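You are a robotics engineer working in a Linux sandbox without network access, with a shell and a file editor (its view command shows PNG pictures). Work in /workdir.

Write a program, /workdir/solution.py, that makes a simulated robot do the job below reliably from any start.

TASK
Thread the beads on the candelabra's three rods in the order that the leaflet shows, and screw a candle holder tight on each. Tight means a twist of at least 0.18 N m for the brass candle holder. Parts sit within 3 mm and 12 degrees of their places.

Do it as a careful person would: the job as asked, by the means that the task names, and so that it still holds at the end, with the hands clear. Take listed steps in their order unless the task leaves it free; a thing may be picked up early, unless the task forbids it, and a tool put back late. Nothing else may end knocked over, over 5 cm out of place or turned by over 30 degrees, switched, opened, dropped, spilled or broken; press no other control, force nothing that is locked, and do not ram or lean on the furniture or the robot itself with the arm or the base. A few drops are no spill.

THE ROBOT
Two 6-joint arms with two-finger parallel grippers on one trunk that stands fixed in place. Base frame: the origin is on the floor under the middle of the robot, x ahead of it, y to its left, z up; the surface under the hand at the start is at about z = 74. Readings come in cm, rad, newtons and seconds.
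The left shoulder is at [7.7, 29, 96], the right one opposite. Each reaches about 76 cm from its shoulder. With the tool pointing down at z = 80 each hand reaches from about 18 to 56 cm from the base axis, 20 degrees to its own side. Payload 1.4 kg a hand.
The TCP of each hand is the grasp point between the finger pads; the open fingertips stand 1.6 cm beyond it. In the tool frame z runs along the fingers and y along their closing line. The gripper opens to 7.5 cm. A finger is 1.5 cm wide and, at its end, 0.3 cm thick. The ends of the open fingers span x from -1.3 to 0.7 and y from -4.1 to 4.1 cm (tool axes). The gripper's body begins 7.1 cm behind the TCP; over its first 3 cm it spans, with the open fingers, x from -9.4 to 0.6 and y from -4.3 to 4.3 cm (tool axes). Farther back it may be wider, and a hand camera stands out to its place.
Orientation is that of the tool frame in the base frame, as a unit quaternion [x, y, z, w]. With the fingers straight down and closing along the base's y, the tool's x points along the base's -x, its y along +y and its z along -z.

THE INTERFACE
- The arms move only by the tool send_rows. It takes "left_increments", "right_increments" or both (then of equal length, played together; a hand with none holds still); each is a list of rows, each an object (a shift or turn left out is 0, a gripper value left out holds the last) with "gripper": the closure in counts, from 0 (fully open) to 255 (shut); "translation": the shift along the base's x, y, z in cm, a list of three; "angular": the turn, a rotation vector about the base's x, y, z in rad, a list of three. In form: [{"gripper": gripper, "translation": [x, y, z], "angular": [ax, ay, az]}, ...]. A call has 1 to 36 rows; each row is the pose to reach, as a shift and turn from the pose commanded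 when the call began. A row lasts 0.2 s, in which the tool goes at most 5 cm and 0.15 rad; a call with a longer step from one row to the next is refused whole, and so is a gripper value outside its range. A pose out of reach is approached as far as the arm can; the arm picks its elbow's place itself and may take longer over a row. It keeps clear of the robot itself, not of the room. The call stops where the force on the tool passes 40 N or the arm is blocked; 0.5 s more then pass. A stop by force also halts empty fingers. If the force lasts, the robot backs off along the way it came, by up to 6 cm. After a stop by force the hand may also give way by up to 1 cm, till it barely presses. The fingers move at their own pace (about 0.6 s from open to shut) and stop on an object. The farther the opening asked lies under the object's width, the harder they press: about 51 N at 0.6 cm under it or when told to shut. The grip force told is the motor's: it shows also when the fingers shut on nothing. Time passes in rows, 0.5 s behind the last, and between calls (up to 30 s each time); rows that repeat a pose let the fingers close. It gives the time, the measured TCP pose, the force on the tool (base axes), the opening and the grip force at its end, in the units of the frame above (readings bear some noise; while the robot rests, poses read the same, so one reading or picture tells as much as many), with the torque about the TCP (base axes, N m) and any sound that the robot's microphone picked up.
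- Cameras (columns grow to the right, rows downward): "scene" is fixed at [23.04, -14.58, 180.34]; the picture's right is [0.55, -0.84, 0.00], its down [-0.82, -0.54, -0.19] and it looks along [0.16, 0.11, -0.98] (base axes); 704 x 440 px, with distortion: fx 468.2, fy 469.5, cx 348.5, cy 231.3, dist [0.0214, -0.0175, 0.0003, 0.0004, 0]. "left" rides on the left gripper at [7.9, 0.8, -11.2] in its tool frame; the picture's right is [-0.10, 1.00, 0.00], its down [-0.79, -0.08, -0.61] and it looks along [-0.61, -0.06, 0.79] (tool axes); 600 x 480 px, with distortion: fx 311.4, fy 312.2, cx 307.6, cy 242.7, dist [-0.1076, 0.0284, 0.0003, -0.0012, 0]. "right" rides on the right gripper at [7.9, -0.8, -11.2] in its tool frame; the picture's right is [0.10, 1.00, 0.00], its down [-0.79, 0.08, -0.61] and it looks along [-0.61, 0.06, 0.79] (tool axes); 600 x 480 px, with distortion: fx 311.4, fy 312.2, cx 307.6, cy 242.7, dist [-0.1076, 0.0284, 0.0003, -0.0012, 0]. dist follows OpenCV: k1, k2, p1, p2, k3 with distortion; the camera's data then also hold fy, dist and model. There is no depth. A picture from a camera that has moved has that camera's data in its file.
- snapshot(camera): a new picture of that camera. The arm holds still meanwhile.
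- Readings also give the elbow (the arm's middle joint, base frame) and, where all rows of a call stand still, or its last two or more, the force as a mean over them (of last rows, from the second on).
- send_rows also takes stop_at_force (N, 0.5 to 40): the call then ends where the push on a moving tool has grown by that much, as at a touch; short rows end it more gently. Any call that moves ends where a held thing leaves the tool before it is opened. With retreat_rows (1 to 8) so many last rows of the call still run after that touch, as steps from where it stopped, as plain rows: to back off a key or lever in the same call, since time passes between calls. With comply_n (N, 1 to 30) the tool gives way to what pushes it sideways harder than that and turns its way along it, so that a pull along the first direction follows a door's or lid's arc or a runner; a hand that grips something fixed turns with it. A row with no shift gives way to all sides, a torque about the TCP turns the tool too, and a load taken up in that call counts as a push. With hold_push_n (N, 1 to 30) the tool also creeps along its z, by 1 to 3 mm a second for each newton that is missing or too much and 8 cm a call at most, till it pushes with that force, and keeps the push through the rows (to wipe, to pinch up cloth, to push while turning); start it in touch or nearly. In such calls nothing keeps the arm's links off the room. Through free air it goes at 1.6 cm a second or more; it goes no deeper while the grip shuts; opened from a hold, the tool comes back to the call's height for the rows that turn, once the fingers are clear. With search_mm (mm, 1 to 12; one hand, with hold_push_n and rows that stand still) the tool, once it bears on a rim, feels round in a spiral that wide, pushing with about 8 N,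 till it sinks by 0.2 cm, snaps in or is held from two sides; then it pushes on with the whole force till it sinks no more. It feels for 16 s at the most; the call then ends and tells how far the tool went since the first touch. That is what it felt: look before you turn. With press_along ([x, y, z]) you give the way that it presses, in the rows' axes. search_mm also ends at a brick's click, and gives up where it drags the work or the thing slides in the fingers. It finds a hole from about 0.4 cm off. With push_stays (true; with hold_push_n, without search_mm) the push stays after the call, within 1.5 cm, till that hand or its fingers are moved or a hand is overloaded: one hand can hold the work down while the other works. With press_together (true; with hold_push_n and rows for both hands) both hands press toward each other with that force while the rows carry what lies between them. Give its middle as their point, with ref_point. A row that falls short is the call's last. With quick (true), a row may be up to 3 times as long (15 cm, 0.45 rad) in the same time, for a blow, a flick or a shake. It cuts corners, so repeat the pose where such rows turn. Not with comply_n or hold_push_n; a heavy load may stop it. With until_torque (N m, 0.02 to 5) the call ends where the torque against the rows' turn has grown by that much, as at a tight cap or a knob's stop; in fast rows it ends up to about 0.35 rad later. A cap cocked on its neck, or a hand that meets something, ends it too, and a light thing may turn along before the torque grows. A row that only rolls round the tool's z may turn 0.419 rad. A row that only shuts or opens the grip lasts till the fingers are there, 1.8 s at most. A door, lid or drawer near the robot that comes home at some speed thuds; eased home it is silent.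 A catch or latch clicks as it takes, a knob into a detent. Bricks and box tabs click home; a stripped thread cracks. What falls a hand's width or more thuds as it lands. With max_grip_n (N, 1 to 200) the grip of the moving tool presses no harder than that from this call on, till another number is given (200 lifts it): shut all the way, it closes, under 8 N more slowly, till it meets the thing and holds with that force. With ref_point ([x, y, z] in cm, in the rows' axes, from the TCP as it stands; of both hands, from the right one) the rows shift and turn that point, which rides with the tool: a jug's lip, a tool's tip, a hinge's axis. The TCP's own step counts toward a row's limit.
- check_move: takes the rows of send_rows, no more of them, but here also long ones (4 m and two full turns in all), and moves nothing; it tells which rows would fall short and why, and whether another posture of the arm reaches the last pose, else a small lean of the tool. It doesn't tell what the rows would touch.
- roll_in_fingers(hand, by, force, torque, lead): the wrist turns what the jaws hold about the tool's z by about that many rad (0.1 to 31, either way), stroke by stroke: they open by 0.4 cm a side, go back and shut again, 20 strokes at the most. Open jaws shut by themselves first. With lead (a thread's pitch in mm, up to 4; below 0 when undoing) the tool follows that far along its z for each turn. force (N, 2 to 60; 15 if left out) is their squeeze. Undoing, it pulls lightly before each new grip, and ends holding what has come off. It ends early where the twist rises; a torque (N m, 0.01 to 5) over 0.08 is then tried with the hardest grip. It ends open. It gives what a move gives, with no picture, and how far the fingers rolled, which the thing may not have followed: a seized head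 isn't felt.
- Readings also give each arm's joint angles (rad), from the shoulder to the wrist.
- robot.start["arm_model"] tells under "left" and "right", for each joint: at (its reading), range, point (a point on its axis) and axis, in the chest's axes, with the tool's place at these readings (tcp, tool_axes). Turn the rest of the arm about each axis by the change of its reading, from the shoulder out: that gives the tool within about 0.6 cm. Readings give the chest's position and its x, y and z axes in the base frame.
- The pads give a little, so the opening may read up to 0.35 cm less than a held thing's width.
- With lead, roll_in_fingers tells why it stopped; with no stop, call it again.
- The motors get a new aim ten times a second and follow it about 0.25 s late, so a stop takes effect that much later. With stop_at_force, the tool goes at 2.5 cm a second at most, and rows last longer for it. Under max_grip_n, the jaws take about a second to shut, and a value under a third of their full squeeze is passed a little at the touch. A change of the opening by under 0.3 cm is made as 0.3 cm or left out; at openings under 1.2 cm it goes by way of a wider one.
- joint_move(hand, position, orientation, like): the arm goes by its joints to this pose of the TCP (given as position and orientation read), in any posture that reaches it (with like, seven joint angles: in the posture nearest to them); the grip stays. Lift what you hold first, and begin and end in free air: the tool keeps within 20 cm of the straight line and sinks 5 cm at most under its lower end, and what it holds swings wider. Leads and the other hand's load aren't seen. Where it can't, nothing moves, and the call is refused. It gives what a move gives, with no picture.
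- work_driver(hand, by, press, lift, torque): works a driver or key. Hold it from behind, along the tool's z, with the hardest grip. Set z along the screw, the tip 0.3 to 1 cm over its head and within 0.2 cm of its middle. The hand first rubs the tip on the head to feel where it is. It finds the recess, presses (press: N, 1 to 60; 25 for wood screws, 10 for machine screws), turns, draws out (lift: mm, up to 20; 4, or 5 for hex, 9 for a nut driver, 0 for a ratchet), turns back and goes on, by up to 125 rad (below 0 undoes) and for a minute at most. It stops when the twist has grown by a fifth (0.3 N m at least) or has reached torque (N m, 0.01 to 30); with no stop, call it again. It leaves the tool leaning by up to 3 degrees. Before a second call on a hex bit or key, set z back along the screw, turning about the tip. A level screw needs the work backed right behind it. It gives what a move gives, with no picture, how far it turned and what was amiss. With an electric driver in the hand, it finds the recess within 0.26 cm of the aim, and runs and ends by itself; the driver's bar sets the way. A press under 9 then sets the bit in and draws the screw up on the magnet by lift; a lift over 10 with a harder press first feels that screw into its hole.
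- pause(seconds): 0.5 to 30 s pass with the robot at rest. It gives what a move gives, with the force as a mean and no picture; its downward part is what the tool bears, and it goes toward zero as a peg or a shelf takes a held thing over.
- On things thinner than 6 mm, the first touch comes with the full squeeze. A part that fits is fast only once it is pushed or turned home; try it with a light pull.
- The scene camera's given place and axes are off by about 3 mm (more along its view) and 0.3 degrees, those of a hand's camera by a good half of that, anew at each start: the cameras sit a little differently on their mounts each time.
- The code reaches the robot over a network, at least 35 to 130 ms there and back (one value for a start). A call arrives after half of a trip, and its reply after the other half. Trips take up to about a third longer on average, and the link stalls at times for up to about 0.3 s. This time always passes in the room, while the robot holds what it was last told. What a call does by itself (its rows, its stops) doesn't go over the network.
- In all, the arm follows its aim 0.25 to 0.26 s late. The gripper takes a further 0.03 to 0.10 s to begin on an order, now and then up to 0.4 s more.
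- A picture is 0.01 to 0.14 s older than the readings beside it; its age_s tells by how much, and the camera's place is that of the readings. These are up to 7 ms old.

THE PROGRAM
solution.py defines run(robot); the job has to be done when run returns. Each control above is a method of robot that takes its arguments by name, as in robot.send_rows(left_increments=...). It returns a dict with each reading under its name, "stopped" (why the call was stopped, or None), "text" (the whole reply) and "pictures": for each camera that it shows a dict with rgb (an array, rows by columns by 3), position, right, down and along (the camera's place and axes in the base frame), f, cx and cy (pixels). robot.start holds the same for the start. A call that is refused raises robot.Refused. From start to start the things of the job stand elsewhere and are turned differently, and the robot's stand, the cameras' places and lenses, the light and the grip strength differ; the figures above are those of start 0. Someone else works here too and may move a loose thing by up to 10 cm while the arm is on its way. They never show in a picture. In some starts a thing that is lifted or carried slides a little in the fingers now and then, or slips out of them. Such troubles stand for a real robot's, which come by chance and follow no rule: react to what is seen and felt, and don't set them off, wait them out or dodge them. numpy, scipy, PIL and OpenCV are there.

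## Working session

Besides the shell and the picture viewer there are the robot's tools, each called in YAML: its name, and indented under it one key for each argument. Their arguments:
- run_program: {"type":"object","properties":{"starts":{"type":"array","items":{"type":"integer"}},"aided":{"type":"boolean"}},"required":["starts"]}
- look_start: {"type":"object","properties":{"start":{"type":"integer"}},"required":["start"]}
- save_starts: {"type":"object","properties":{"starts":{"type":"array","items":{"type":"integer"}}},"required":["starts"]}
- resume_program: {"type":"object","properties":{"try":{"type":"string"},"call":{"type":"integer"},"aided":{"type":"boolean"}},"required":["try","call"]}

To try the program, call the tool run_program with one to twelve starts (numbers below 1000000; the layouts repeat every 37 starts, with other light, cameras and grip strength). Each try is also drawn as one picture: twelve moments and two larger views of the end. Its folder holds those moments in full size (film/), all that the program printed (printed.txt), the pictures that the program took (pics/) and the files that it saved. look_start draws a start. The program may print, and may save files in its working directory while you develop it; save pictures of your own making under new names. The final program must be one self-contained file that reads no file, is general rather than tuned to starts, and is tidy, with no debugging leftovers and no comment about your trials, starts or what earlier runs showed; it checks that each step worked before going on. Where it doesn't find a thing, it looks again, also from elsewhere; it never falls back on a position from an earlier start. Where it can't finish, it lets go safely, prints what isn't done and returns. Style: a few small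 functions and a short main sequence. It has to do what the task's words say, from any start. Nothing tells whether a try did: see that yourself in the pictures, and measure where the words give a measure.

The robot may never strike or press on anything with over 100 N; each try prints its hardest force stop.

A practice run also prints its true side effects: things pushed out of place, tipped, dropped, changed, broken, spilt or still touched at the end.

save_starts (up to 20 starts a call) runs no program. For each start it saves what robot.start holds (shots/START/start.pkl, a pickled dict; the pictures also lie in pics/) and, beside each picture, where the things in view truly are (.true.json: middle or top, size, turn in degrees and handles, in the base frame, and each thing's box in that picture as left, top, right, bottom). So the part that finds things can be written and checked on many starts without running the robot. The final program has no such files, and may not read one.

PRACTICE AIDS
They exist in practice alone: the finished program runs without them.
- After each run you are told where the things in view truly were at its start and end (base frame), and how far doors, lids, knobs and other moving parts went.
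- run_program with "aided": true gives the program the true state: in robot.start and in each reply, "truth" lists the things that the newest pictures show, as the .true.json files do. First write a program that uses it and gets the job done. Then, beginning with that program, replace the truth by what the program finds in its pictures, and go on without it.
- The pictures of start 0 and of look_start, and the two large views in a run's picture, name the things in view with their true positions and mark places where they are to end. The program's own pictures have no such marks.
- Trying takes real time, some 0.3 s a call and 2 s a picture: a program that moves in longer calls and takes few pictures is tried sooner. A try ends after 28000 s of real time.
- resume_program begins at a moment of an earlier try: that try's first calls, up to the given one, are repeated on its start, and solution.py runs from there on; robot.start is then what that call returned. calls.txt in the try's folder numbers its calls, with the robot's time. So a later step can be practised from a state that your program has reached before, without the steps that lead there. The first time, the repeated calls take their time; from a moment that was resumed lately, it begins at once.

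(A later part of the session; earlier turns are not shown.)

```bash
cd /workdir; cat solution.py; ls; ls dev dev/src; wc -l dev/src/*.py; cat dev/src/a_core.py
```

```text
import sys; sys.path.insert(0,'/workdir/dev')
import wrap
def run(robot): wrap.go(robot)
dev
pics
runs
shots
solution.py
start0
dev:
__pycache__
build.py
cal0.py
cal1.py
cal2.py
cal3.py
cal4.py
cal4h.py
cal5.py
col.pkl
col0.py
col1.py
data.py
ed.py
geo0.py
info5.pkl
kin.py
kin2.py
lay0.py
logs.py
mont.py
rec.py
rect.py
replay.py
rig.py
scene.pkl
show.py
sol.py
src
t_axis.py
t_axis2.py
t_base.py
t_base2.py
t_cal.py
t_far.py
t_fit.py
t_parts.py
t_plan.py
t_plan2.py
t_rel.py
t_scene.py
tr.sh
truecal.pkl
vis0.py
world.pkl
wrap.py

dev/src:
a_core.py
b_view.py
c_parts.py
d_fit.py
d_scene.py
e_arm.py
f_world.py
g_plan.py
h_job.py
z_main.py
  227 dev/src/a_core.py
   99 dev/src/b_view.py
  168 dev/src/c_parts.py
  168 dev/src/d_fit.py
  128 dev/src/d_scene.py
  122 dev/src/e_arm.py
  139 dev/src/f_world.py
  132 dev/src/g_plan.py
  270 dev/src/h_job.py
   15 dev/src/z_main.py
 1468 total
"""Thread the beads on the candelabra's rods and screw the candle holders tight.

Lengths are in cm, angles in rad, and places in the robot's base frame.
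"""
import contextlib
import copy
import itertools
from operator import itemgetter

import cv2
import numpy as np
from scipy.ndimage import gaussian_filter1d, maximum_filter1d
from scipy.optimize import least_squares
from scipy.spatial.distance import cdist
from scipy.spatial.transform import Rotation

UP = np.array([0.0, 0.0, 1.0])
DEG = np.pi / 180


class Trouble(Exception):
    """A step did not work."""


def norm(v):
    return np.linalg.norm(v, axis=-1)


def unit(v):
    return np.asarray(v, float) / np.maximum(norm(v), 1e-9)[..., None]


def rotation(vector):
    vector = np.array(vector, float)
    return Rotation.from_rotvec(vector.reshape(-1, 3)).as_matrix().reshape(vector.shape + (3,))


def about(axis, angle):
    """Rotation matrices about the x (0), y (1) or z (2) axis."""
    i, j = (axis + 1) % 3, (axis + 2) % 3
    R = np.zeros(np.shape(angle) + (3, 3))
    R[..., axis, axis] = 1
    R[..., i, i] = R[..., j, j] = np.cos(angle)
    R[..., j, i] = np.sin(angle)
    R[..., i, j] = -R[..., j, i]
    return R


def axes_along(axis):
    """The least rotation that turns the z axis to this direction."""
    return about(2, bearing(axis)) @ about(1, np.arccos(np.clip(axis[..., 2], -1, 1))) @ about(2, -bearing(axis))


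def apply(R, v):
    return np.einsum("...ij,...j->...i", R, np.asarray(v, float))


def inverse(R):
    return np.swapaxes(R, -1, -2)


def bearing(v):
    return np.arctan2(v[..., 1], v[..., 0])


def wrap(angle):
    return (angle + np.pi) % (2 * np.pi) - np.pi


# ---------------------------------------------------------------- the arms' geometry

SIDE = {"left": 1, "right": -1}
FINGERS_DOWN = np.diag([-1.0, 1.0, -1.0])
UPPER_ARM, FOREARM, WRIST, HAND = 26.4, np.hypot(24.5, 6.0), 7.4, np.array([4.4, 0.0, 16.63])
ELBOW_SKEW = np.arctan2(6.0, 24.5)
JOINT_RANGE = np.array([[-1.9, 1.9], [-1.2, 1.9], [0.15, 2.55], [-1.42, 1.42], [-1.35, 1.35], [-1.9, 1.9]])
JOINT_STIFFNESS = np.array([8000.0, 8000.0, 8000.0, 1000.0, 1000.0, 1000.0])  # N cm / rad
CAMERA_MOUNT = {"left": ([7.818, 0.600, -11.205], [-0.4966, -0.5476, 1.6016]),
                "right": ([7.834, -0.784, -11.222], [-0.5338, -0.4842, 1.4155])}
FINGERTIPS = np.array([[0.55, -3.88, 1.3], [0.55, 3.88, 1.3]])
PLAIN_POSTURE = np.array([0.0, 0.5, 1.6, 0.8, 0.0, 0.0])
USUAL_ERRORS = np.array([[0, 0.005, 0, 0, 0, 0, 0, 0, -0.1, -0.003, -0.016, 0, 0, 0],  # their means and spreads
                         [0.01] * 3 + [0.04] * 3 + [0.15] * 3 + [0.005, 0.007] + [0.25] * 3])


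def tool(heading, lean):
    """The tool's axes with the fingers leaning from straight down toward a heading."""
    return about(2, heading) @ about(1, -np.asarray(lean)) @ FINGERS_DOWN


class Linkage:
    """An arm's joints (yaw, lift, bend, pitch, sway, roll) on a shoulder that may be tilted."""

    def __init__(self, shoulder=(0, 0, 0), tilt=(0, 0, 0)):
        self.shoulder, self.axes = np.array(shoulder, float), rotation(tilt)

    def links(self, q):
        """Elbow, forearm's end, wrist, wrist axes, TCP and tool axes for joint angles q."""
        yaw, lift, bend, pitch, sway, roll = np.moveaxis(np.asarray(q, float), -1, 0)
        plane = self.axes @ about(2, yaw)
        elbow = self.shoulder + apply(plane, [2.0, 0, 0]) + apply(plane @ about(1, lift), UPPER_ARM * UP)
        end = elbow + apply(plane @ about(1, lift + bend), FOREARM * UP)
        axes = plane @ about(1, lift + bend + ELBOW_SKEW + pitch - np.pi)
        wrist = end - apply(axes, WRIST * UP)
        R = axes @ about(0, sway) @ about(2, roll) @ FINGERS_DOWN
        return elbow, end, wrist, axes, wrist + apply(R, HAND), R

    def pose(self, q):
        return self.links(q)[4:]

    def joints(self, p, R):
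        """Joint angles for tool poses; out of reach the elbow's angle is negative."""
        w = (p - apply(R, HAND) - self.shoulder) @ self.axes
        yaw = bearing(w)
        M = about(2, -yaw) @ self.axes.T @ R @ FINGERS_DOWN
        nod, sway = np.arctan2(M[..., 0, 2], M[..., 2, 2]), -np.arcsin(np.clip(M[..., 1, 2], -1, 1))
        out, up = norm(w[..., :2]) - 2.0 + WRIST * np.sin(nod), w[..., 2] + WRIST * np.cos(nod)
        cosine = (out ** 2 + up ** 2 - UPPER_ARM ** 2 - FOREARM ** 2) / (2 * UPPER_ARM * FOREARM)
        bend = np.where(cosine > 1, 1 - cosine, np.arccos(np.clip(cosine, -1, 1)))
        lift = np.arctan2(out, up) - np.arctan2(FOREARM * np.sin(bend), UPPER_ARM + FOREARM * np.cos(bend))
        pitch = nod + np.pi - lift - bend - ELBOW_SKEW
        return np.stack([yaw, lift, bend, pitch, sway, np.arctan2(M[..., 1, 0], M[..., 1, 1])], -1)

    def balls(self, q, hand):
        """Centres (postures, balls, 3) and radii of the hand's balls, the wrist and the forearm."""
        elbow, end, wrist, axes, p, R = self.links(np.atleast_2d(q))
        arm = [wrist + apply(axes, [6.3, 0, 2.3])] + [end + t * (elbow - end) for t in np.linspace(0, 1, 6)]
        centres = np.concatenate([p[:, None] + hand[:, :3] @ inverse(R), np.stack(arm, 1)], 1)
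        return centres, np.r_[hand[:, 3], np.full(len(arm), 4.6)]


def joint_room(q):
    """How far the tightest joint is from the end of its range."""
    return np.minimum(q - JOINT_RANGE[:, 0], JOINT_RANGE[:, 1] - q).min(-1)


def sag(q):
    """How far the joints give under the arm's weight beyond what the motors read."""
    _, lift, bend, pitch, sway, _ = np.moveaxis(np.asarray(q, float), -1, 0)
    nod = lift + bend + ELBOW_SKEW + pitch - np.pi
    hand = -np.sin(nod) * (0.8 + 0.6 * np.cos(sway))
    fore = hand + 5.2 * np.sin(lift + bend)
    torques = [0 * nod, fore + 8.3 * np.sin(lift), fore, hand, -0.6 * np.sin(sway) * np.cos(nod), 0 * nod]
    return np.stack(torques, -1) * [0, 0.0007, 0.001, 0.006, 0.012, 0]


def hand_balls(hand, opening):
    """The gripper and its camera as balls (x, y, z, radius) in the tool's axes."""
    ribs = [((0.45, 1.25, 0.16), (-0.3, -5.0, 1.0)), ((0.0, 1.33, 0.16), (-2.3, -4.8, 0.9)),
            ((-0.4, 1.42, 0.16), (-4.2, -4.4, 0.8)), ((-5.0, -4.9, 0.8), (-8.8, -5.6, 0.6))]
    x, z, r = np.vstack([np.add(a, np.outer(np.linspace(0, 1, 8) ** 1.5, np.subtract(b, a))) for a, b in ribs]).T
    fingers = [np.c_[x, side * (opening / 2 + r), z, r] for side in (-1, 1)]
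    rail = [(x, y, -7.1, 1.5) for x in np.linspace(-7.9, -0.9, 5) for y in np.linspace(-2.8, 2.8, 5)]
    motor = [(-4.4, 0, z, 3.2) for z in (-10.5, -13.0, -16.0)]
    stalk = [(x, 0, -12.4, 0.6) for x in range(-1, 8)] + [(8.8, 0.7 * SIDE[hand], -12.2, 1.55)]
    return np.vstack(fingers + [rail, motor, stalk])


# ---------------------------------------------------------------- obstacles and routes

def box(middle, half, axes=np.eye(3)):
    return np.array(middle, float), axes, np.array(half, float)


class Obstacles:
    """Boxes (middle, axes, half sizes) and balls (x, y, z, radius) that an arm keeps away from."""

    def __init__(self, linkage, boxes, balls):
        self.linkage, self.boxes, self.balls = linkage, boxes, np.reshape(balls, (-1, 4))

    def distance(self, points):
        flat = points.reshape(-1, 3)
        least = (cdist(flat, self.balls[:, :3]) - self.balls[:, 3]).min(1, initial=50.0)
        for middle, axes, half in self.boxes:
            d = np.abs((flat - middle) @ axes) - half
            least = np.minimum(least, norm(np.maximum(d, 0)) + np.minimum(d.max(1), 0))
        return least.reshape(points.shape[:-1])

    def gap(self, q, balls):
        """The least gap between the arm and the obstacles in each posture; -9 past a joint's range."""
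        q = np.asarray(q)
        gaps, valid = np.full(q.shape[:-1], -9.0), joint_room(q) >= 0
        if valid.any():
            centres, radii = self.linkage.balls(q[valid], balls)
            gaps[valid] = (self.distance(centres) - radii).min(1)
        return gaps


def postures_between(a, b, step=3.5, swing=0.12):
    """Postures after a up to b, so close that the tool shifts by step and turns by swing at most."""
    p, R = Linkage().pose(np.linspace(a, b, 9))
    turned = Rotation.from_matrix(R[1:] @ inverse(R[:-1])).magnitude()
    count = int(8 * max(norm(np.diff(p, axis=0)).max() / step, turned.max() / swing)) + 1
    return np.linspace(a, b, count + 1)[1:]


def route(start, goal, obstacles, balls, gap=1.5):
    """Postures to pass on a free way from start to goal, by two detours at most."""
    start = np.clip(start, *JOINT_RANGE.T)
    ends, end_gaps = obstacles.linkage.pose([start, goal])[0], obstacles.gap([start, goal], balls)

    def free(a, b):
        way = postures_between(a, b, 1.5, 0.08)
        near_ends = (end_gaps - 0.4 + 0.15 * cdist(obstacles.linkage.pose(way)[0], ends)).min(1)
        return (obstacles.gap(way, balls) >= np.minimum(gap, near_ends)).all()

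    def effort(a, b):
        return norm((a - b) * [3.0, 3.0, 2.0, 1.5, 1.0, 0.7])

    if free(start, goal):
        return [goal]
    random = np.random.default_rng(0)
    stops = start + random.uniform(0, 1, (600, 1)) * (goal - start)
    stops += random.uniform(0.1, 0.7, (600, 1)) * (random.normal(size=(600, 6)) * 0.7 - [0, 0.7, 0, 0, 0, 0])
    stops = stops[obstacles.gap(stops, balls) > 2.5]
    firsts, lasts = [], []
    for stop in stops[np.argsort(effort(start, stops) + effort(stops, goal))]:
        first, last = free(start, stop), free(stop, goal)
        if first and last:
            return [stop, goal]
        pairs = [(stop, b) for b in lasts[-5:] if first] + [(a, stop) for a in firsts[-5:] if last]
        for a, b in pairs:
            if free(a, b):
                return [a, b, goal]
        firsts += [stop] * int(first)
        lasts += [stop] * int(last)
    raise Trouble("found no free way for the arm")
```

```bash
cd /workdir; cat dev/src/b_view.py dev/src/c_parts.py
```

```text
# ---------------------------------------------------------------- pictures

def tint(rgb):
    """Red and blue against green, and the green level, all as logarithms."""
    log = np.log(cv2.GaussianBlur(np.float32(rgb), (0, 0), 0.8) + 6)
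    return log - log[..., 1:2] * np.float32([1, 0, 1])


def wood_tint(views):
    """The tint of the table's wood in these pictures, which stands for their light and colour cast."""
    t = np.vstack([tint(view.rgb)[:200:3, ::3].reshape(-1, 3) for view in views])
    return np.median(t[(abs(t[:, 0] - 0.2) < 0.15) & (abs(t[:, 2] + 0.33) < 0.17) & (t[:, 1] > np.median(t[:, 1]) - 0.2)], 0)


def colour_margins(t):
    """By how much a tint, taken against the wood's, passes each test of each colour."""
    red, level, blue = np.ascontiguousarray(np.moveaxis(t, -1, 0))
    return {"teal": [(-0.5 - red) / 0.3],
            "purple": [(blue - 0.55) / 0.25, (blue - red - 0.35) / 0.2],
            "pink": [(red - 0.28) / 0.2, (blue - 0.3) / 0.15, (red + 0.35 - blue) / 0.2],
            "gold": [(0.14 * np.minimum(level, 0.3) - 0.19 - blue) / 0.15],
            "pale": [(blue - 0.085) / 0.08, (level + 0.6) / 0.3, (0.2 - abs(red + 0.07)) / 0.1],
            "marble": [(blue - 0.085) / 0.08, (level + 0.3) / 0.3, (0.2 - abs(red + 0.07)) / 0.1],
            "felt": [(blue - 0.06) / 0.08, (-0.55 - level) / 0.3, (0.15 - abs(red - 0.08)) / 0.08]}


def fingertips(views):
    """Directions to the ends of the open fingers, which are dark in every picture of a camera."""
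    brightest = np.max([cv2.GaussianBlur(np.float32(view.rgb[..., 1]), (0, 0), 0.7) for view in views], 0)
    tips = []
    for left in (195, 360):
        crop = cv2.resize(brightest[175:235, left:left + 60], None, fx=4, fy=4)
        _, labels, stats, _ = cv2.connectedComponentsWithStats(np.uint8(crop < np.percentile(crop, [3, 50]).mean()))
        rows, columns = np.nonzero(labels == 1 + stats[1:, cv2.CC_STAT_AREA].argmax())
        top = rows < rows.min() + 12
        tips.append([left + (columns[top].mean() - 1.5) / 4, 175 + (rows[top].mean() - 1.5) / 4])
    return views[0].sight_lines(tips)


def sample(image, pixels):
    """The image at pixel places; 0 outside it."""
    flat = np.float32(pixels).reshape(-1, pixels.shape[-2], 2)
    return np.float32(cv2.remap(image, flat, None, cv2.INTER_LINEAR)).reshape(pixels.shape[:-1] + image.shape[2:])


class View:
    """A picture from a hand's camera, with the joint readings at which it was taken."""

    def __init__(self, arm, picture):
        self.arm, self.rgb, self.maps = arm, np.ascontiguousarray(picture["rgb"], np.uint8), {}
        self.opening = arm.opening
        self.focal = np.array([picture["f"], picture["fy"]])
        self.centre = np.array([picture["cx"], picture["cy"]])
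        self.lens = np.array(picture["dist"], float)
        axes = Rotation.from_matrix(np.transpose([picture[k] for k in ("right", "down", "along")])).as_matrix()
        place, turn = CAMERA_MOUNT[arm.hand]
        R = axes @ rotation(turn).T
        self.reading = arm.nominal.joints(picture["position"] - R @ place, R)
        self.place()

    def place(self):
        self.p, self.R = self.arm.camera(self.arm.corrected(self.reading))

    def like(self, colour):
        """How much each pixel looks like a colour: 0 to 255."""
        if not self.maps:
            t = tint(self.rgb) - self.arm.wood
            self.maps = {name: np.uint8(255 * np.clip(0.5 + np.min(margins, 0), 0, 1)) for name, margins in colour_margins(t).items()}
        return self.maps[colour]

    def project(self, points):
        local = (points - self.p) @ self.R
        xy = local[..., :2] / np.maximum(local[..., 2:], 0.01)
        r2 = np.minimum((xy ** 2).sum(-1, keepdims=True), 4.0)
        k1, k2, p1, p2 = self.lens[:4]
        skew = 2 * xy * (xy @ [p2, p1])[..., None] + r2 * [p2, p1]
        return (xy * (1 + k1 * r2 + k2 * r2 ** 2) + skew) * self.focal + self.centre

    def sight_lines(self, pixels):
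        """Directions in the camera's own axes."""
        xy = ((np.reshape(pixels, (-1, 2)) - self.centre) / self.focal)[:, None]
        xy = cv2.undistortPointsIter(xy, np.eye(3), self.lens, None, None, (3, 30, 1e-9))[:, 0]
        return unit(np.c_[xy, np.ones(len(xy))])

    def shows(self, points):
        """Whether points lie in the picture and are not behind the gripper."""
        u, v = np.moveaxis(self.project(points), -1, 0)
        aside = abs(u - 308) - 11 * self.opening
        return (abs(u - 300) < 295) & (v > 4) & (v < np.where(aside < -12, 330, 188 + 0.8 * np.maximum(aside - 15, 0)))

    def in_hand(self):
        """The same picture for a part between the fingers, in the tool's axes. There a pearl may have any shade."""
        anywhere = np.full_like(self.like("pale"), 255)
        view = copy.copy(self)
        view.maps = dict(self.maps, pale=anywhere)
        (view.p, view.R), view.opening = self.arm.mount, 20.0
        return view


# ---------------------------------------------------------------- the parts and their outlines

def ball_profile(radius, half):
    angles = np.linspace(-1, 1, 13) * np.arcsin(half / radius)
    return np.c_[radius * np.cos(angles), radius * np.sin(angles)]


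def turned(profile):
    """Points on a convex solid, from the (radius, height) pairs of its side."""
    r, h = np.transpose(profile)[..., None]
    around = np.linspace(0, 2 * np.pi, 48, endpoint=False)
    return np.stack([r * np.cos(around), r * np.sin(around), h + 0 * around], -1).reshape(-1, 3)


class Kind:
    """A sort of part: its colour, its convex pieces round the z axis, and its size in pictures."""

    def __init__(self, name, colour, size, *profiles):
        self.name, self.colour, self.size = name, colour, size
        self.pieces = [turned(profile) for profile in profiles]
        self.points = np.vstack(self.pieces)
        self.bottom, self.top = self.points[:, 2].min(), self.points[:, 2].max()
        self.radius, self.width = self.points[:, 0].max(), 2 * self.pieces[-1][:, 0].max()
        self.side = np.vstack(profiles)
        self.bulk = norm(self.side).max()

    def reach(self, cosine):
        """How far the part reaches in a direction at this cosine to its axis."""
        cosine = np.asarray(cosine)[..., None]
        return (self.side[:, 0] * np.sqrt(np.maximum(1 - cosine ** 2, 0)) + self.side[:, 1] * cosine).max(-1)

    def tilt(self, axis):
        """How far an axis is from upright; either end of a bead may be up."""
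        return np.arccos(np.clip(axis[..., 2] if self is HOLDER else abs(axis[..., 2]), -1, 1))


BARREL = np.linspace(-1, 1, 9)
TEAL = Kind("teal bead", "teal", 1.6, ball_profile(1.6, 1.5))
PEARL = Kind("pearl", "pale", 1.17, ball_profile(1.2, 1.07))
PURPLE = Kind("purple bead", "purple", 1.1, np.c_[1.0 - 0.32 * BARREL ** 2, 1.3 * BARREL])
PINK = Kind("pink bead", "pink", 1.22, [(0.75, -0.9), (1.3, -0.33), (1.3, 0.33), (0.75, 0.9)])
GOLD = Kind("gold spacer", "gold", 0.92, [(0.8, -0.55), (0.95, -0.4), (0.95, 0.4), (0.8, 0.55)])
HOLDER = Kind("candle holder", "gold", 2.1, [(1.02, -2.0), (1.02, -0.85)],
              [(1.02, -0.85), (2.0, -0.5), (2.0, -0.35)], [(1.3, -0.4), (1.3, 1.8)])
KINDS = [TEAL, PEARL, PURPLE, PINK, GOLD, HOLDER]
LEFT, MIDDLE, RIGHT = range(3)
LEAFLET = [(GOLD, [LEFT, MIDDLE, RIGHT]), (TEAL, [LEFT, RIGHT]), (PURPLE, [MIDDLE]),
           (PINK, [LEFT, RIGHT]), (PEARL, [LEFT, MIDDLE, RIGHT]), (TEAL, [MIDDLE]),
           (PURPLE, [LEFT, RIGHT]), (PEARL, [MIDDLE]), (PINK, [MIDDLE]), (GOLD, [MIDDLE]),
           (HOLDER, [LEFT, RIGHT, MIDDLE])]
STEPS = [(kind, rod) for kind, rods in LEAFLET for rod in rods]
TABLE, MAT, MARBLE = 74.0, 75.1, 77.1
COMPASS = about(2, np.linspace(0, 2 * np.pi, 16, endpoint=False))[:, :, 0]
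AXES = np.vstack([UP] + [apply(about(2, np.linspace(0, 2 * np.pi, int(50 * np.sin(tilt)) + 1, endpoint=False)), about(1, tilt) @ UP)
                         for tilt in np.linspace(0, np.pi, 25)[1:]])


def blobs(view):
    """Patches that may be parts: kind, direction in the camera's axes, angular radius and reach all round."""
    found = []
    for colour in sorted({kind.colour for kind in KINDS}):
        mask = np.uint8(view.like(colour) > 127)
        mask = cv2.morphologyEx(cv2.morphologyEx(mask, cv2.MORPH_CLOSE, np.ones((3, 3))), cv2.MORPH_OPEN, np.ones((3, 3)))
        for contour in cv2.findContours(mask, cv2.RETR_EXTERNAL, cv2.CHAIN_APPROX_SIMPLE)[0]:
            hull = cv2.convexHull(contour)[:, 0]
            area = cv2.contourArea(hull)
            if not 25 < area < 20000 or cv2.contourArea(contour) < 0.6 * area or (hull < 2).any() or (hull > [597, 400]).any():
                continue
            lines = view.sight_lines(hull + 0.5 * unit(hull - hull.mean(0)))
            axes = axes_along(unit(lines.mean(0)))
            flat = np.float32((lines @ axes)[:, :2] / (lines @ axes)[:, 2:])
            m, (_, sides, _) = cv2.moments(1000 * flat), cv2.minAreaRect(flat)
            middle = np.array([m["m10"], m["m01"]]) / m["m00"] / 1000
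            line, reach = axes @ unit([*middle, 1]), ((flat - middle) @ COMPASS[:, :2].T).max(0)
            radius, drop = np.sqrt(m["m00"] / np.pi) / 1000, -(view.R @ line)[2]
            if drop > 0.1 and max(sides) < 2.1 * min(sides):
                size = radius * (view.p[2] - MAT - 0.8) / drop
                found += [(kind, line, radius, reach) for kind in KINDS if kind.colour == colour and 0.68 < size / kind.size < 1.35]
    return found


class Sightings:
    """The blobs of several pictures, and the things that they belong to."""

    def __init__(self, views):
        self.views = views
        rows = [(i, KINDS.index(kind), *blob) for i, view in enumerate(views) for kind, *blob in blobs(view)]
        if not rows:
            raise Trouble("saw no parts")
        self.view, self.kind, self.line, self.radius, self.reach = map(np.array, zip(*rows))

    def rays(self):
        eyes, axes = np.array([v.p for v in self.views]), np.array([v.R for v in self.views])
        return eyes[self.view], apply(axes[self.view], self.line)

    def groups(self, slack, least):
        """Sets of blobs, one from a picture at most, whose rays meet within an angle of slack, and where."""
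        eyes, rays = self.rays()
        seeds = np.vstack([eyes + rays * ((z - eyes[:, 2]) / rays[:, 2])[:, None] for z in (74.7, 76.2, 78.3)])
        miss = norm(unit(seeds[:, None] - eyes) - rays) / slack
        size = self.radius * cdist(seeds, eyes) / np.array([k.size for k in KINDS])[self.kind]
        votes = np.clip(1 - miss ** 2, 0, 1) * (np.tile(self.kind, 3)[:, None] == self.kind) * (abs(np.log(size)) < 0.3 + 2 * slack)
        groups = []
        while votes.any():
            best = votes[votes.sum(1).argmax()].copy()
            members = [max(np.flatnonzero(self.view == i), key=best.__getitem__) for i in np.unique(self.view[best > 0])]
            votes[:, members] = 0
            votes[np.add.outer(np.arange(3) * len(rays), members).ravel()] = 0
            if len(members) >= least:
                groups.append((np.array(members), meeting_points(eyes[members], rays[members], np.zeros(len(members), int))[0]))
        return groups

    def kind_of(self, group):
        return KINDS[self.kind[group[0]]]

    def shape_match(self, blob, place):
        """For each of the AXES: how well the part's outline fits a blob, and where its middle then is."""
        view, kind = self.views[self.view[blob]], KINDS[self.kind[blob]]
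        axes, distance = view.R @ axes_along(self.line[blob]), norm(place - view.p)
        excess = self.reach[blob] * distance - kind.reach(AXES @ axes @ COMPASS.T)
        shift = excess @ COMPASS / 8
        rest = excess - shift @ COMPASS.T - 0.7 * excess.mean(1, keepdims=True)
        return -np.log((rest ** 2).mean(1) + 0.04 ** 2), view.p + (shift + distance * UP) @ axes.T


def meeting_points(eyes, rays, group, height=76.0, pull=1e-6):
    """Where the rays of each group come closest, drawn slightly toward a height."""
    across = (np.eye(3) - rays[:, :, None] * rays[:, None]) * (rays[:, 2] / (eyes[:, 2] - TABLE))[:, None, None] ** 2
    A, b = np.zeros((group.max() + 1, 3, 3)) + np.diag(pull * UP), np.zeros((group.max() + 1, 3)) + height * pull * UP
    np.add.at(A, group, across)
    np.add.at(b, group, apply(across, eyes))
    return np.linalg.solve(A, b[..., None])[..., 0]


def calibrate(arms, seen, slacks, board=None):
    """Fit the arms' errors so that the rays to each bead meet, at the height at which it lies."""
    usual, spread = np.tile(USUAL_ERRORS, 2)
    errors = np.concatenate([arm.errors for arm in arms])
    readings = np.array([view.reading for view in seen.views])[seen.view]
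    owner = np.array([arms.index(view.arm) for view in seen.views])[seen.view]
    tips = [fingertips([view for view in seen.views if view.arm is arm]) for arm in arms]

    def misses(x, rows, group, heights, leeway, noise):
        eyes, rays = np.zeros((2, len(rows), 3))
        for i, arm in enumerate(arms):
            arm.set_errors(x.reshape(2, -1)[i])
            own = owner[rows] == i
            eyes[own], axes = arm.camera(arm.corrected(readings[rows[own]]))
            rays[own] = apply(axes, seen.line[rows[own]])
        points = meeting_points(eyes, rays, group)
        r = np.r_[(unit(points[group] - eyes) - rays).ravel() / noise, (points[:, 2] - heights) / leeway,
                  np.ravel([arm.tip_lines() - seen_at for arm, seen_at in zip(arms, tips)]) / 0.001]
        return np.r_[np.sign(r) * np.sqrt(2 * np.log1p(r ** 2 / 2)), (x - usual) / spread]

    for slack in slacks:
        found = [(g, p) for g, p in seen.groups(slack, 3) if seen.kind_of(g) is not HOLDER and abs(p[2] - 76) < 2 + 20 * slack]
        if len(found) < 6:
            raise Trouble("saw too few beads to calibrate the arms")
        groups, points = zip(*found)
        heights = np.array([seen.kind_of(g).top for g in groups]) + (board.level(np.array(points)) if board else MAT - 0.2)
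        terms = (np.concatenate(groups), np.repeat(np.arange(len(groups)), [len(g) for g in groups]),
                 heights, 0.1 if board else 0.6, max(slack / 5, 0.0025))
        errors = least_squares(misses, errors, x_scale=spread, max_nfev=12, args=terms).x
        misses(errors, *terms)
        for view in seen.views:
            view.place()
```

```bash
cd /workdir; cat dev/src/d_fit.py dev/src/d_scene.py
```

```text
# ---------------------------------------------------------------- fitting outlines to pictures

class Outline:
    """The rim of a convex piece as a camera sees it."""

    def __init__(self, view, points, colour):
        self.eye, self.colour = view.p, colour
        self.axes = axes_along(unit(points.mean(0) - view.p))
        hull = cv2.convexHull(np.float32(self.flat(points)), returnPoints=False)[:, 0]
        corners = points[np.r_[hull, hull[0]]]
        self.corners = self.flat(corners)
        lengths = np.r_[0, np.cumsum(norm(np.diff(self.corners, axis=0)))]
        stations = np.arange(1, lengths[-1], 2.5)
        self.points, ahead = (np.transpose([np.interp(s, lengths, c) for c in corners.T]) for s in (stations, stations + 0.5))
        self.normals = unit(view.project(ahead) - view.project(self.points)) @ [[0, -1], [1, 0]]

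    def flat(self, points):
        local = (points - self.eye) @ self.axes
        return 310 * local[:, :2] / np.maximum(local[:, 2:], 0.01)

    def covers(self, points, margin=2.0):
        normals = unit(np.diff(self.corners, axis=0)) @ [[0, -1], [1, 0]]
        return (self.flat(points) @ normals.T - (self.corners[:-1] * normals).sum(1)).max(1) < margin


def edge_profiles(view, colour, pixels, normals, reach):
    """In half-pixel steps along each normal: the picture's slope, and its clearness as that colour's rim."""
    places = pixels[:, None] + np.arange(-reach - 2.5, reach + 2.6, 0.5)[:, None] * normals[:, None]
    slope = norm(gaussian_filter1d(sample(view.rgb, places), 1.4, axis=1, order=1))[:, 5:-5] / np.exp(view.arm.wood[1])
    like = sample(view.like(colour), places) / 255
    return slope, slope / 0.025 * np.clip(0.3 + like[:, :-10] - 0.7 * like[:, 10:], 0.03, 1)


def nearest_edges(slope, clearness):
    """The offset in pixels of the likeliest edge in each profile, and how clear it is: 0 to 1."""
    before, at, after = slope[:, :-2], slope[:, 1:-1], slope[:, 2:]
    steps = (np.arange(at.shape[1]) - at.shape[1] // 2) / 2
    clearness = clearness[:, 1:-1] * (at >= before) * (at > after)
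    best = np.arange(len(at)), (np.sqrt(clearness) * (1.6 - abs(steps) / steps[-1])).argmax(1)
    offsets = steps + np.clip(0.25 * (after - before) / np.maximum(2 * at - before - after, 1e-6), -0.25, 0.25)
    return offsets[best], np.minimum(clearness[best], 1)


def common_shift(normals, clearness):
    """The shift in the picture that puts most of an outline on edges, as offsets along its normals."""
    reach = clearness.shape[1] // 4
    shifts = np.mgrid[-reach:reach + 1, -reach:reach + 1].reshape(2, -1).T
    offsets = shifts[norm(shifts) <= reach] @ normals.T
    votes = np.sqrt(np.minimum(clearness, 3))[np.arange(len(normals)), np.int32(2 * (offsets + reach) + 0.5)].sum(1)
    return offsets[(votes * (1 - 0.15 * (offsets ** 2).max(1) / reach ** 2)).argmax()], np.ones(len(normals))


class Body:
    """Convex pieces, as (points, colour), at a pose p, R with the covariance of its shift and turn."""

    def __init__(self, pieces, p, R, spread):
        self.pieces, self.p, self.R = pieces, np.array(p, float), R
        self.cov = np.diag(np.square(spread))

    def doubt(self, shift, turn):
        """Allow for a further shift and turn of unknown direction."""
        self.cov = self.cov + np.diag(np.r_[shift * np.ones(3), turn * np.ones(3)] ** 2)

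    def outlines(self, view):
        return [Outline(view, self.p + points @ self.R.T, colour) for points, colour in self.pieces]

    def rim(self, view, reach, hiding):
        """Points and normals of the outline in plain sight, and the edge profiles across them."""
        outlines, found = self.outlines(view), []
        for outline in outlines:
            free = view.shows(outline.points)
            for other in outlines + list(hiding):
                if other is not outline and other.colour != "marble":
                    free &= ~other.covers(outline.points)
            if free.any():
                points, normals = outline.points[free], outline.normals[free]
                found.append((points, normals, *edge_profiles(view, outline.colour, view.project(points), normals, reach)))
        return [np.concatenate(column) for column in zip(*found)]

    def fit(self, view, least, search=12, hiding=()):
        """Take the pose that a picture shows, and tell what share of the outline then lies on clear edges.

        Under the least share the pose stays as it was, and the answer is 0.
        """
        near, far = copy.copy(self), copy.copy(self)
        best, share = near, near.draw_to_edges(view, 4, hiding)
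        if share < 0.8:
            best, share = max((best, share), (far, far.draw_to_edges(view, search, hiding) - 0.05), key=itemgetter(1))
        if share < least:
            return 0.0
        self.p, self.R, self.cov = best.p, best.R, best.cov
        return share

    def draw_to_edges(self, view, search, hiding):
        before, moved = np.linalg.inv(self.cov), np.zeros(6)
        for stage, reach in enumerate((search, 5, 3, 2.5)):
            found = self.rim(view, reach, hiding)
            if not found or len(found[0]) < 10:
                return 0.0
            points, normals, slope, clearness = found
            offsets, clearness = nearest_edges(slope, clearness) if stage else common_shift(normals, clearness)
            pull = ((view.project(points + 0.01 * np.eye(3)[:, None]) - view.project(points)) * normals).sum(-1).T / 0.01
            J, step = np.c_[pull, np.cross(points - self.p, pull)], np.zeros(6)
            for width in np.geomspace(reach, reach / 3, 5):
                weights = clearness / (1 + ((offsets - J @ step) / width) ** 2) ** 2
                knowledge = before + J.T * weights @ J
                step = np.linalg.solve(knowledge, J.T @ (weights * offsets) - before @ moved)
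            moved += step
            self.p, self.R = self.p + step[:3], rotation(step[3:]) @ self.R
        self.cov = np.linalg.inv(knowledge)
        return np.mean(clearness * (abs(offsets - J @ step) < 1))


class Part(Body):
    def __init__(self, kind, p, axis):
        super().__init__([(piece, kind.colour) for piece in kind.pieces], p, axes_along(axis), [0.25] * 3 + [0.04] * 3)
        self.kind = kind

    @property
    def axis(self):
        return self.R[:, 2]

    @property
    def upright(self):
        return self.kind.tilt(self.axis) < 14 * DEG

    def moved(self, p, R):
        """The part in other axes, or carried to another pose."""
        part, turn = copy.copy(self), np.kron(np.eye(2), R)
        part.p, part.R, part.cov = p + R @ self.p, R @ self.R, turn @ self.cov @ turn.T
        return part

    def centre_in_fingers(self):
        """In the tool's axes: the pads hold a part midway between them, and square to them."""
        if abs(self.axis[1]) < 0.7 and self.kind not in (TEAL, PEARL):
            self.R = axes_along(unit(self.axis * [1, 0, 1]))
        free = np.array([1, 0, 1, 1, 1, 1])
        self.p, self.cov = self.p * free[:3], self.cov * np.outer(free, free) + np.diag(1 - free) * 0.03 ** 2

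    def hole_contrast(self, view):
        """For each of the AXES: how much darker the picture is where a bead's hole would be than round it."""
        facing = AXES @ unit(view.p - self.p)
        ends = AXES * np.sign(facing)[:, None]
        rings = apply(axes_along(ends)[:, None], np.vstack([0.2 * COMPASS[::2], 0.56 * COMPASS[::2]]))
        levels = np.log(sample(view.rgb, view.project((self.p + self.kind.top * ends)[:, None] + rings)).sum(-1) + 20)
        contrast = np.percentile(levels[:, 8:], 25, axis=1) - levels[:, :8].mean(1)
        return np.clip(contrast, -0.3, 0.7) * (abs(facing) > 0.25) * (self.kind is not HOLDER)


def examine(seen, group, place, level):
    """The part that a group of blobs shows, and how well its outline agrees with the pictures."""
    kind = seen.kind_of(group)
    group = sorted(group, key=lambda blob: norm(seen.views[seen.view[blob]].p - place))[:6]
    views = [seen.views[i] for i in seen.view[group]]
    eyes = np.array([view.p for view in views])
    weights = 1 / np.maximum(norm(eyes - place), 20)
    matches, middles = map(np.array, zip(*[seen.shape_match(blob, place) for blob in group]))
    best = (weights @ matches).argmax()
    guesses = [Part(kind, middle, AXES[best]) for middle in middles[:, best]]
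    agreement = np.median([guess.draw_to_edges(view, 7, ()) for guess, view in zip(guesses, views)])
    axis = AXES[(weights @ (matches + [3 * guess.hole_contrast(view) for guess, view in zip(guesses, views)])).argmax()]
    axis = UP if kind.tilt(axis) < 19 * DEG else axis
    rays = unit([guess.p for guess in guesses] - eyes)
    place = meeting_points(eyes, rays, np.zeros(len(rays), int), level + kind.reach(-axis[2]), 2e-3)[0]
    place[2] = level + kind.reach(-axis[2])
    return Part(kind, place, axis), agreement


# ---------------------------------------------------------------- the board, the candelabra and the leaflet

CELL = 0.5
PLAN = np.stack(np.meshgrid(np.arange(5, 100, CELL), np.arange(-75, 75, CELL), 0, indexing="ij"), -1)[:, :, 0]


def plan_view(views, colour, height):
    """How much each cell of a level plane looks like a colour in the pictures that show it."""
    points = PLAN + height * UP
    weights = np.array([view.shows(points) for view in views])
    likes = np.array([sample(view.like(colour), view.project(points)) / 255 for view in views])
    return np.float32((weights * likes).sum(0) / (weights.sum(0) + 0.3))


def best_rectangle(plan, half, yaws, rim_behind=2.0):
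    """Middle, yaw and contrast of the rectangle that stands out most from its rim."""
    span = np.arange(-int((norm(half) + 3) / CELL), int((norm(half) + 3) / CELL) + 1) * CELL
    cells = np.stack(np.meshgrid(span, span, indexing="ij"), -1)

    def best_at(yaw):
        x, y = np.moveaxis(cells @ about(2, yaw)[:2, :2], -1, 0)
        outside = np.maximum(abs(x) - half[0], abs(y) - half[1])
        inner = np.clip(0.5 - outside / CELL, 0, 1) * (outside > -3)
        rim = np.clip(0.5 + outside / CELL, 0, 1) * (outside < 2) * (x < half[0] + rim_behind)
        contrast = cv2.filter2D(plan, -1, inner / inner.sum() - rim / rim.sum(), borderType=cv2.BORDER_CONSTANT)
        return PLAN.reshape(-1, 3)[contrast.argmax(), :2], yaw, contrast.max()

    yaw = max(map(best_at, yaws), key=lambda found: found[2])[1]
    return max(map(best_at, yaw + np.linspace(-3, 3, 9) * DEG), key=lambda found: found[2])


class Board:
    """The felt board. Its x axis points away from the robot, to where the leaflet stands."""

    HALF = np.array([14.5, 35.0])

    def __init__(self, views):
        middle, yaw, contrast = best_rectangle(plan_view(views, "felt", MAT), self.HALF - 0.6, np.arange(-40, 41, 4) * DEG)
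        self.middle, self.axes = np.r_[middle, 0], about(2, yaw)
        paper = plan_view(views, "pale", TABLE) * (abs(self.local(PLAN)[..., 0] - self.HALF[0] - 8) < 10)
        strip, turn, clearness = best_rectangle(paper, np.array([1.5, 21.0]), yaw + np.arange(-12, 13, 4) * DEG, 0)
        if min(contrast, clearness) < 0.3:
            raise Trouble("did not find the board and the leaflet")
        slope = about(2, turn) @ about(1, 25 * DEG)
        self.ground = [box([50, 0, TABLE - 20], [100, 100, 20]), box(self.middle + (MAT - 5) * UP, [*self.HALF, 5], self.axes)]
        self.furniture = [box([*strip, TABLE] + slope @ [3.5, 0, 14], [5, 21.5, 17], slope),
                          box(self.middle + self.axes @ [50, 0, TABLE], [20, 90, 9], self.axes),
                          box(self.middle + self.axes @ [0, -78, TABLE], [90, 20, 90], self.axes)]

    def local(self, points):
        return (points - self.middle) @ self.axes

    def outside(self, points):
        return (abs(self.local(points)[..., :2]) - self.HALF).max(-1)

    def level(self, points):
        """The height of the surface under points."""
        return np.where(self.outside(points) < 0.3, MAT, TABLE)


class Stand(Body):
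    """The candelabra with the parts that are on its rods. Its y axis runs along the marble's top."""

    HALF = np.array([4.19, 11.5])
    TIPS = np.array([[0, 7.8, 11.5], [0, 0, 14.7], [0, -7.8, 11.5]])
    SPREAD = [0.4, 0.4, 0.2, 0.007, 0.007, 0.025]

    def __init__(self):
        self.stacks = [[], [], []]
        super().__init__([], [0, 0, MARBLE], np.eye(3), self.SPREAD)
        self.build()

    def build(self):
        around = about(2, (np.arange(48) + 0.5) * np.pi / 24)[:, :, 0]
        self.pieces = [(np.sign(around) * [*(self.HALF - 2.7), 0] + 2.7 * around, "marble")]
        for rod, (tip, stack) in enumerate(zip(self.TIPS, self.stacks)):
            self.pieces += [(piece + middle, kind.colour) for kind, middle in stack for piece in kind.pieces]
            if self.filled(rod) < tip[2]:
                bare = [(0.285, self.filled(rod) - tip[2]), (0.285, -0.7), (0.26, -0.06), (0.2, 0)]
                self.pieces.append((turned(bare) + tip, "gold"))

    def filled(self, rod):
        return max([middle[2] + kind.top for kind, middle in self.stacks[rod]], default=0.15)

    def add(self, rod, kind):
        foot = self.TIPS[rod, 2] - 0.55 if kind is HOLDER else self.filled(rod)
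        self.stacks[rod].append((kind, self.TIPS[rod] * [1, 1, 0] + (foot - kind.bottom) * UP))
        self.build()

    def keep(self, rod, count):
        del self.stacks[rod][count:]
        self.build()

    def tip(self, rod):
        return self.p + self.R @ self.TIPS[rod]

    def rest(self, middle=None, yaw=None):
        """Take it to stand level, at a place known only roughly."""
        self.p = np.r_[self.p[:2] if middle is None else middle, MARBLE]
        self.R = about(2, bearing(self.R[:, 0]) if yaw is None else yaw)
        self.cov = np.diag(np.square(self.SPREAD))

    def find(self, views, board):
        marble = plan_view(views, "pale", MARBLE) * (board.outside(PLAN) < 3)
        middle, yaw, contrast = best_rectangle(marble, self.HALF, bearing(self.R[:, 0]) + np.arange(-90, 90, 6) * DEG)
        if contrast < 0.35:
            raise Trouble("did not find the candelabra")
        self.rest(middle, yaw)

    def outside(self, points):
        return (abs(((points - self.p) @ self.R)[..., :2]) - self.HALF).max(-1)

    def boxes(self, rods):
        return [box(self.p - UP, [*self.HALF, 1], self.R)] + [box(self.tip(rod) - 7.5 * UP, [0.3, 0.3, 7.5]) for rod in rods]

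    def balls(self, rods):
        return [(*(self.p + self.R @ middle), kind.bulk) for rod in rods for kind, middle in self.stacks[rod]]

    def others(self, view, rod):
        """The outlines of what is on the other rods."""
        return [Outline(view, self.p + (middle + kind.points) @ self.R.T, kind.colour)
                for other, stack in enumerate(self.stacks) if other != rod for kind, middle in stack]

    def topmost(self, rod):
        kind, middle = self.stacks[rod][-1]
        return Part(kind, self.p + self.R @ middle, UP)
```

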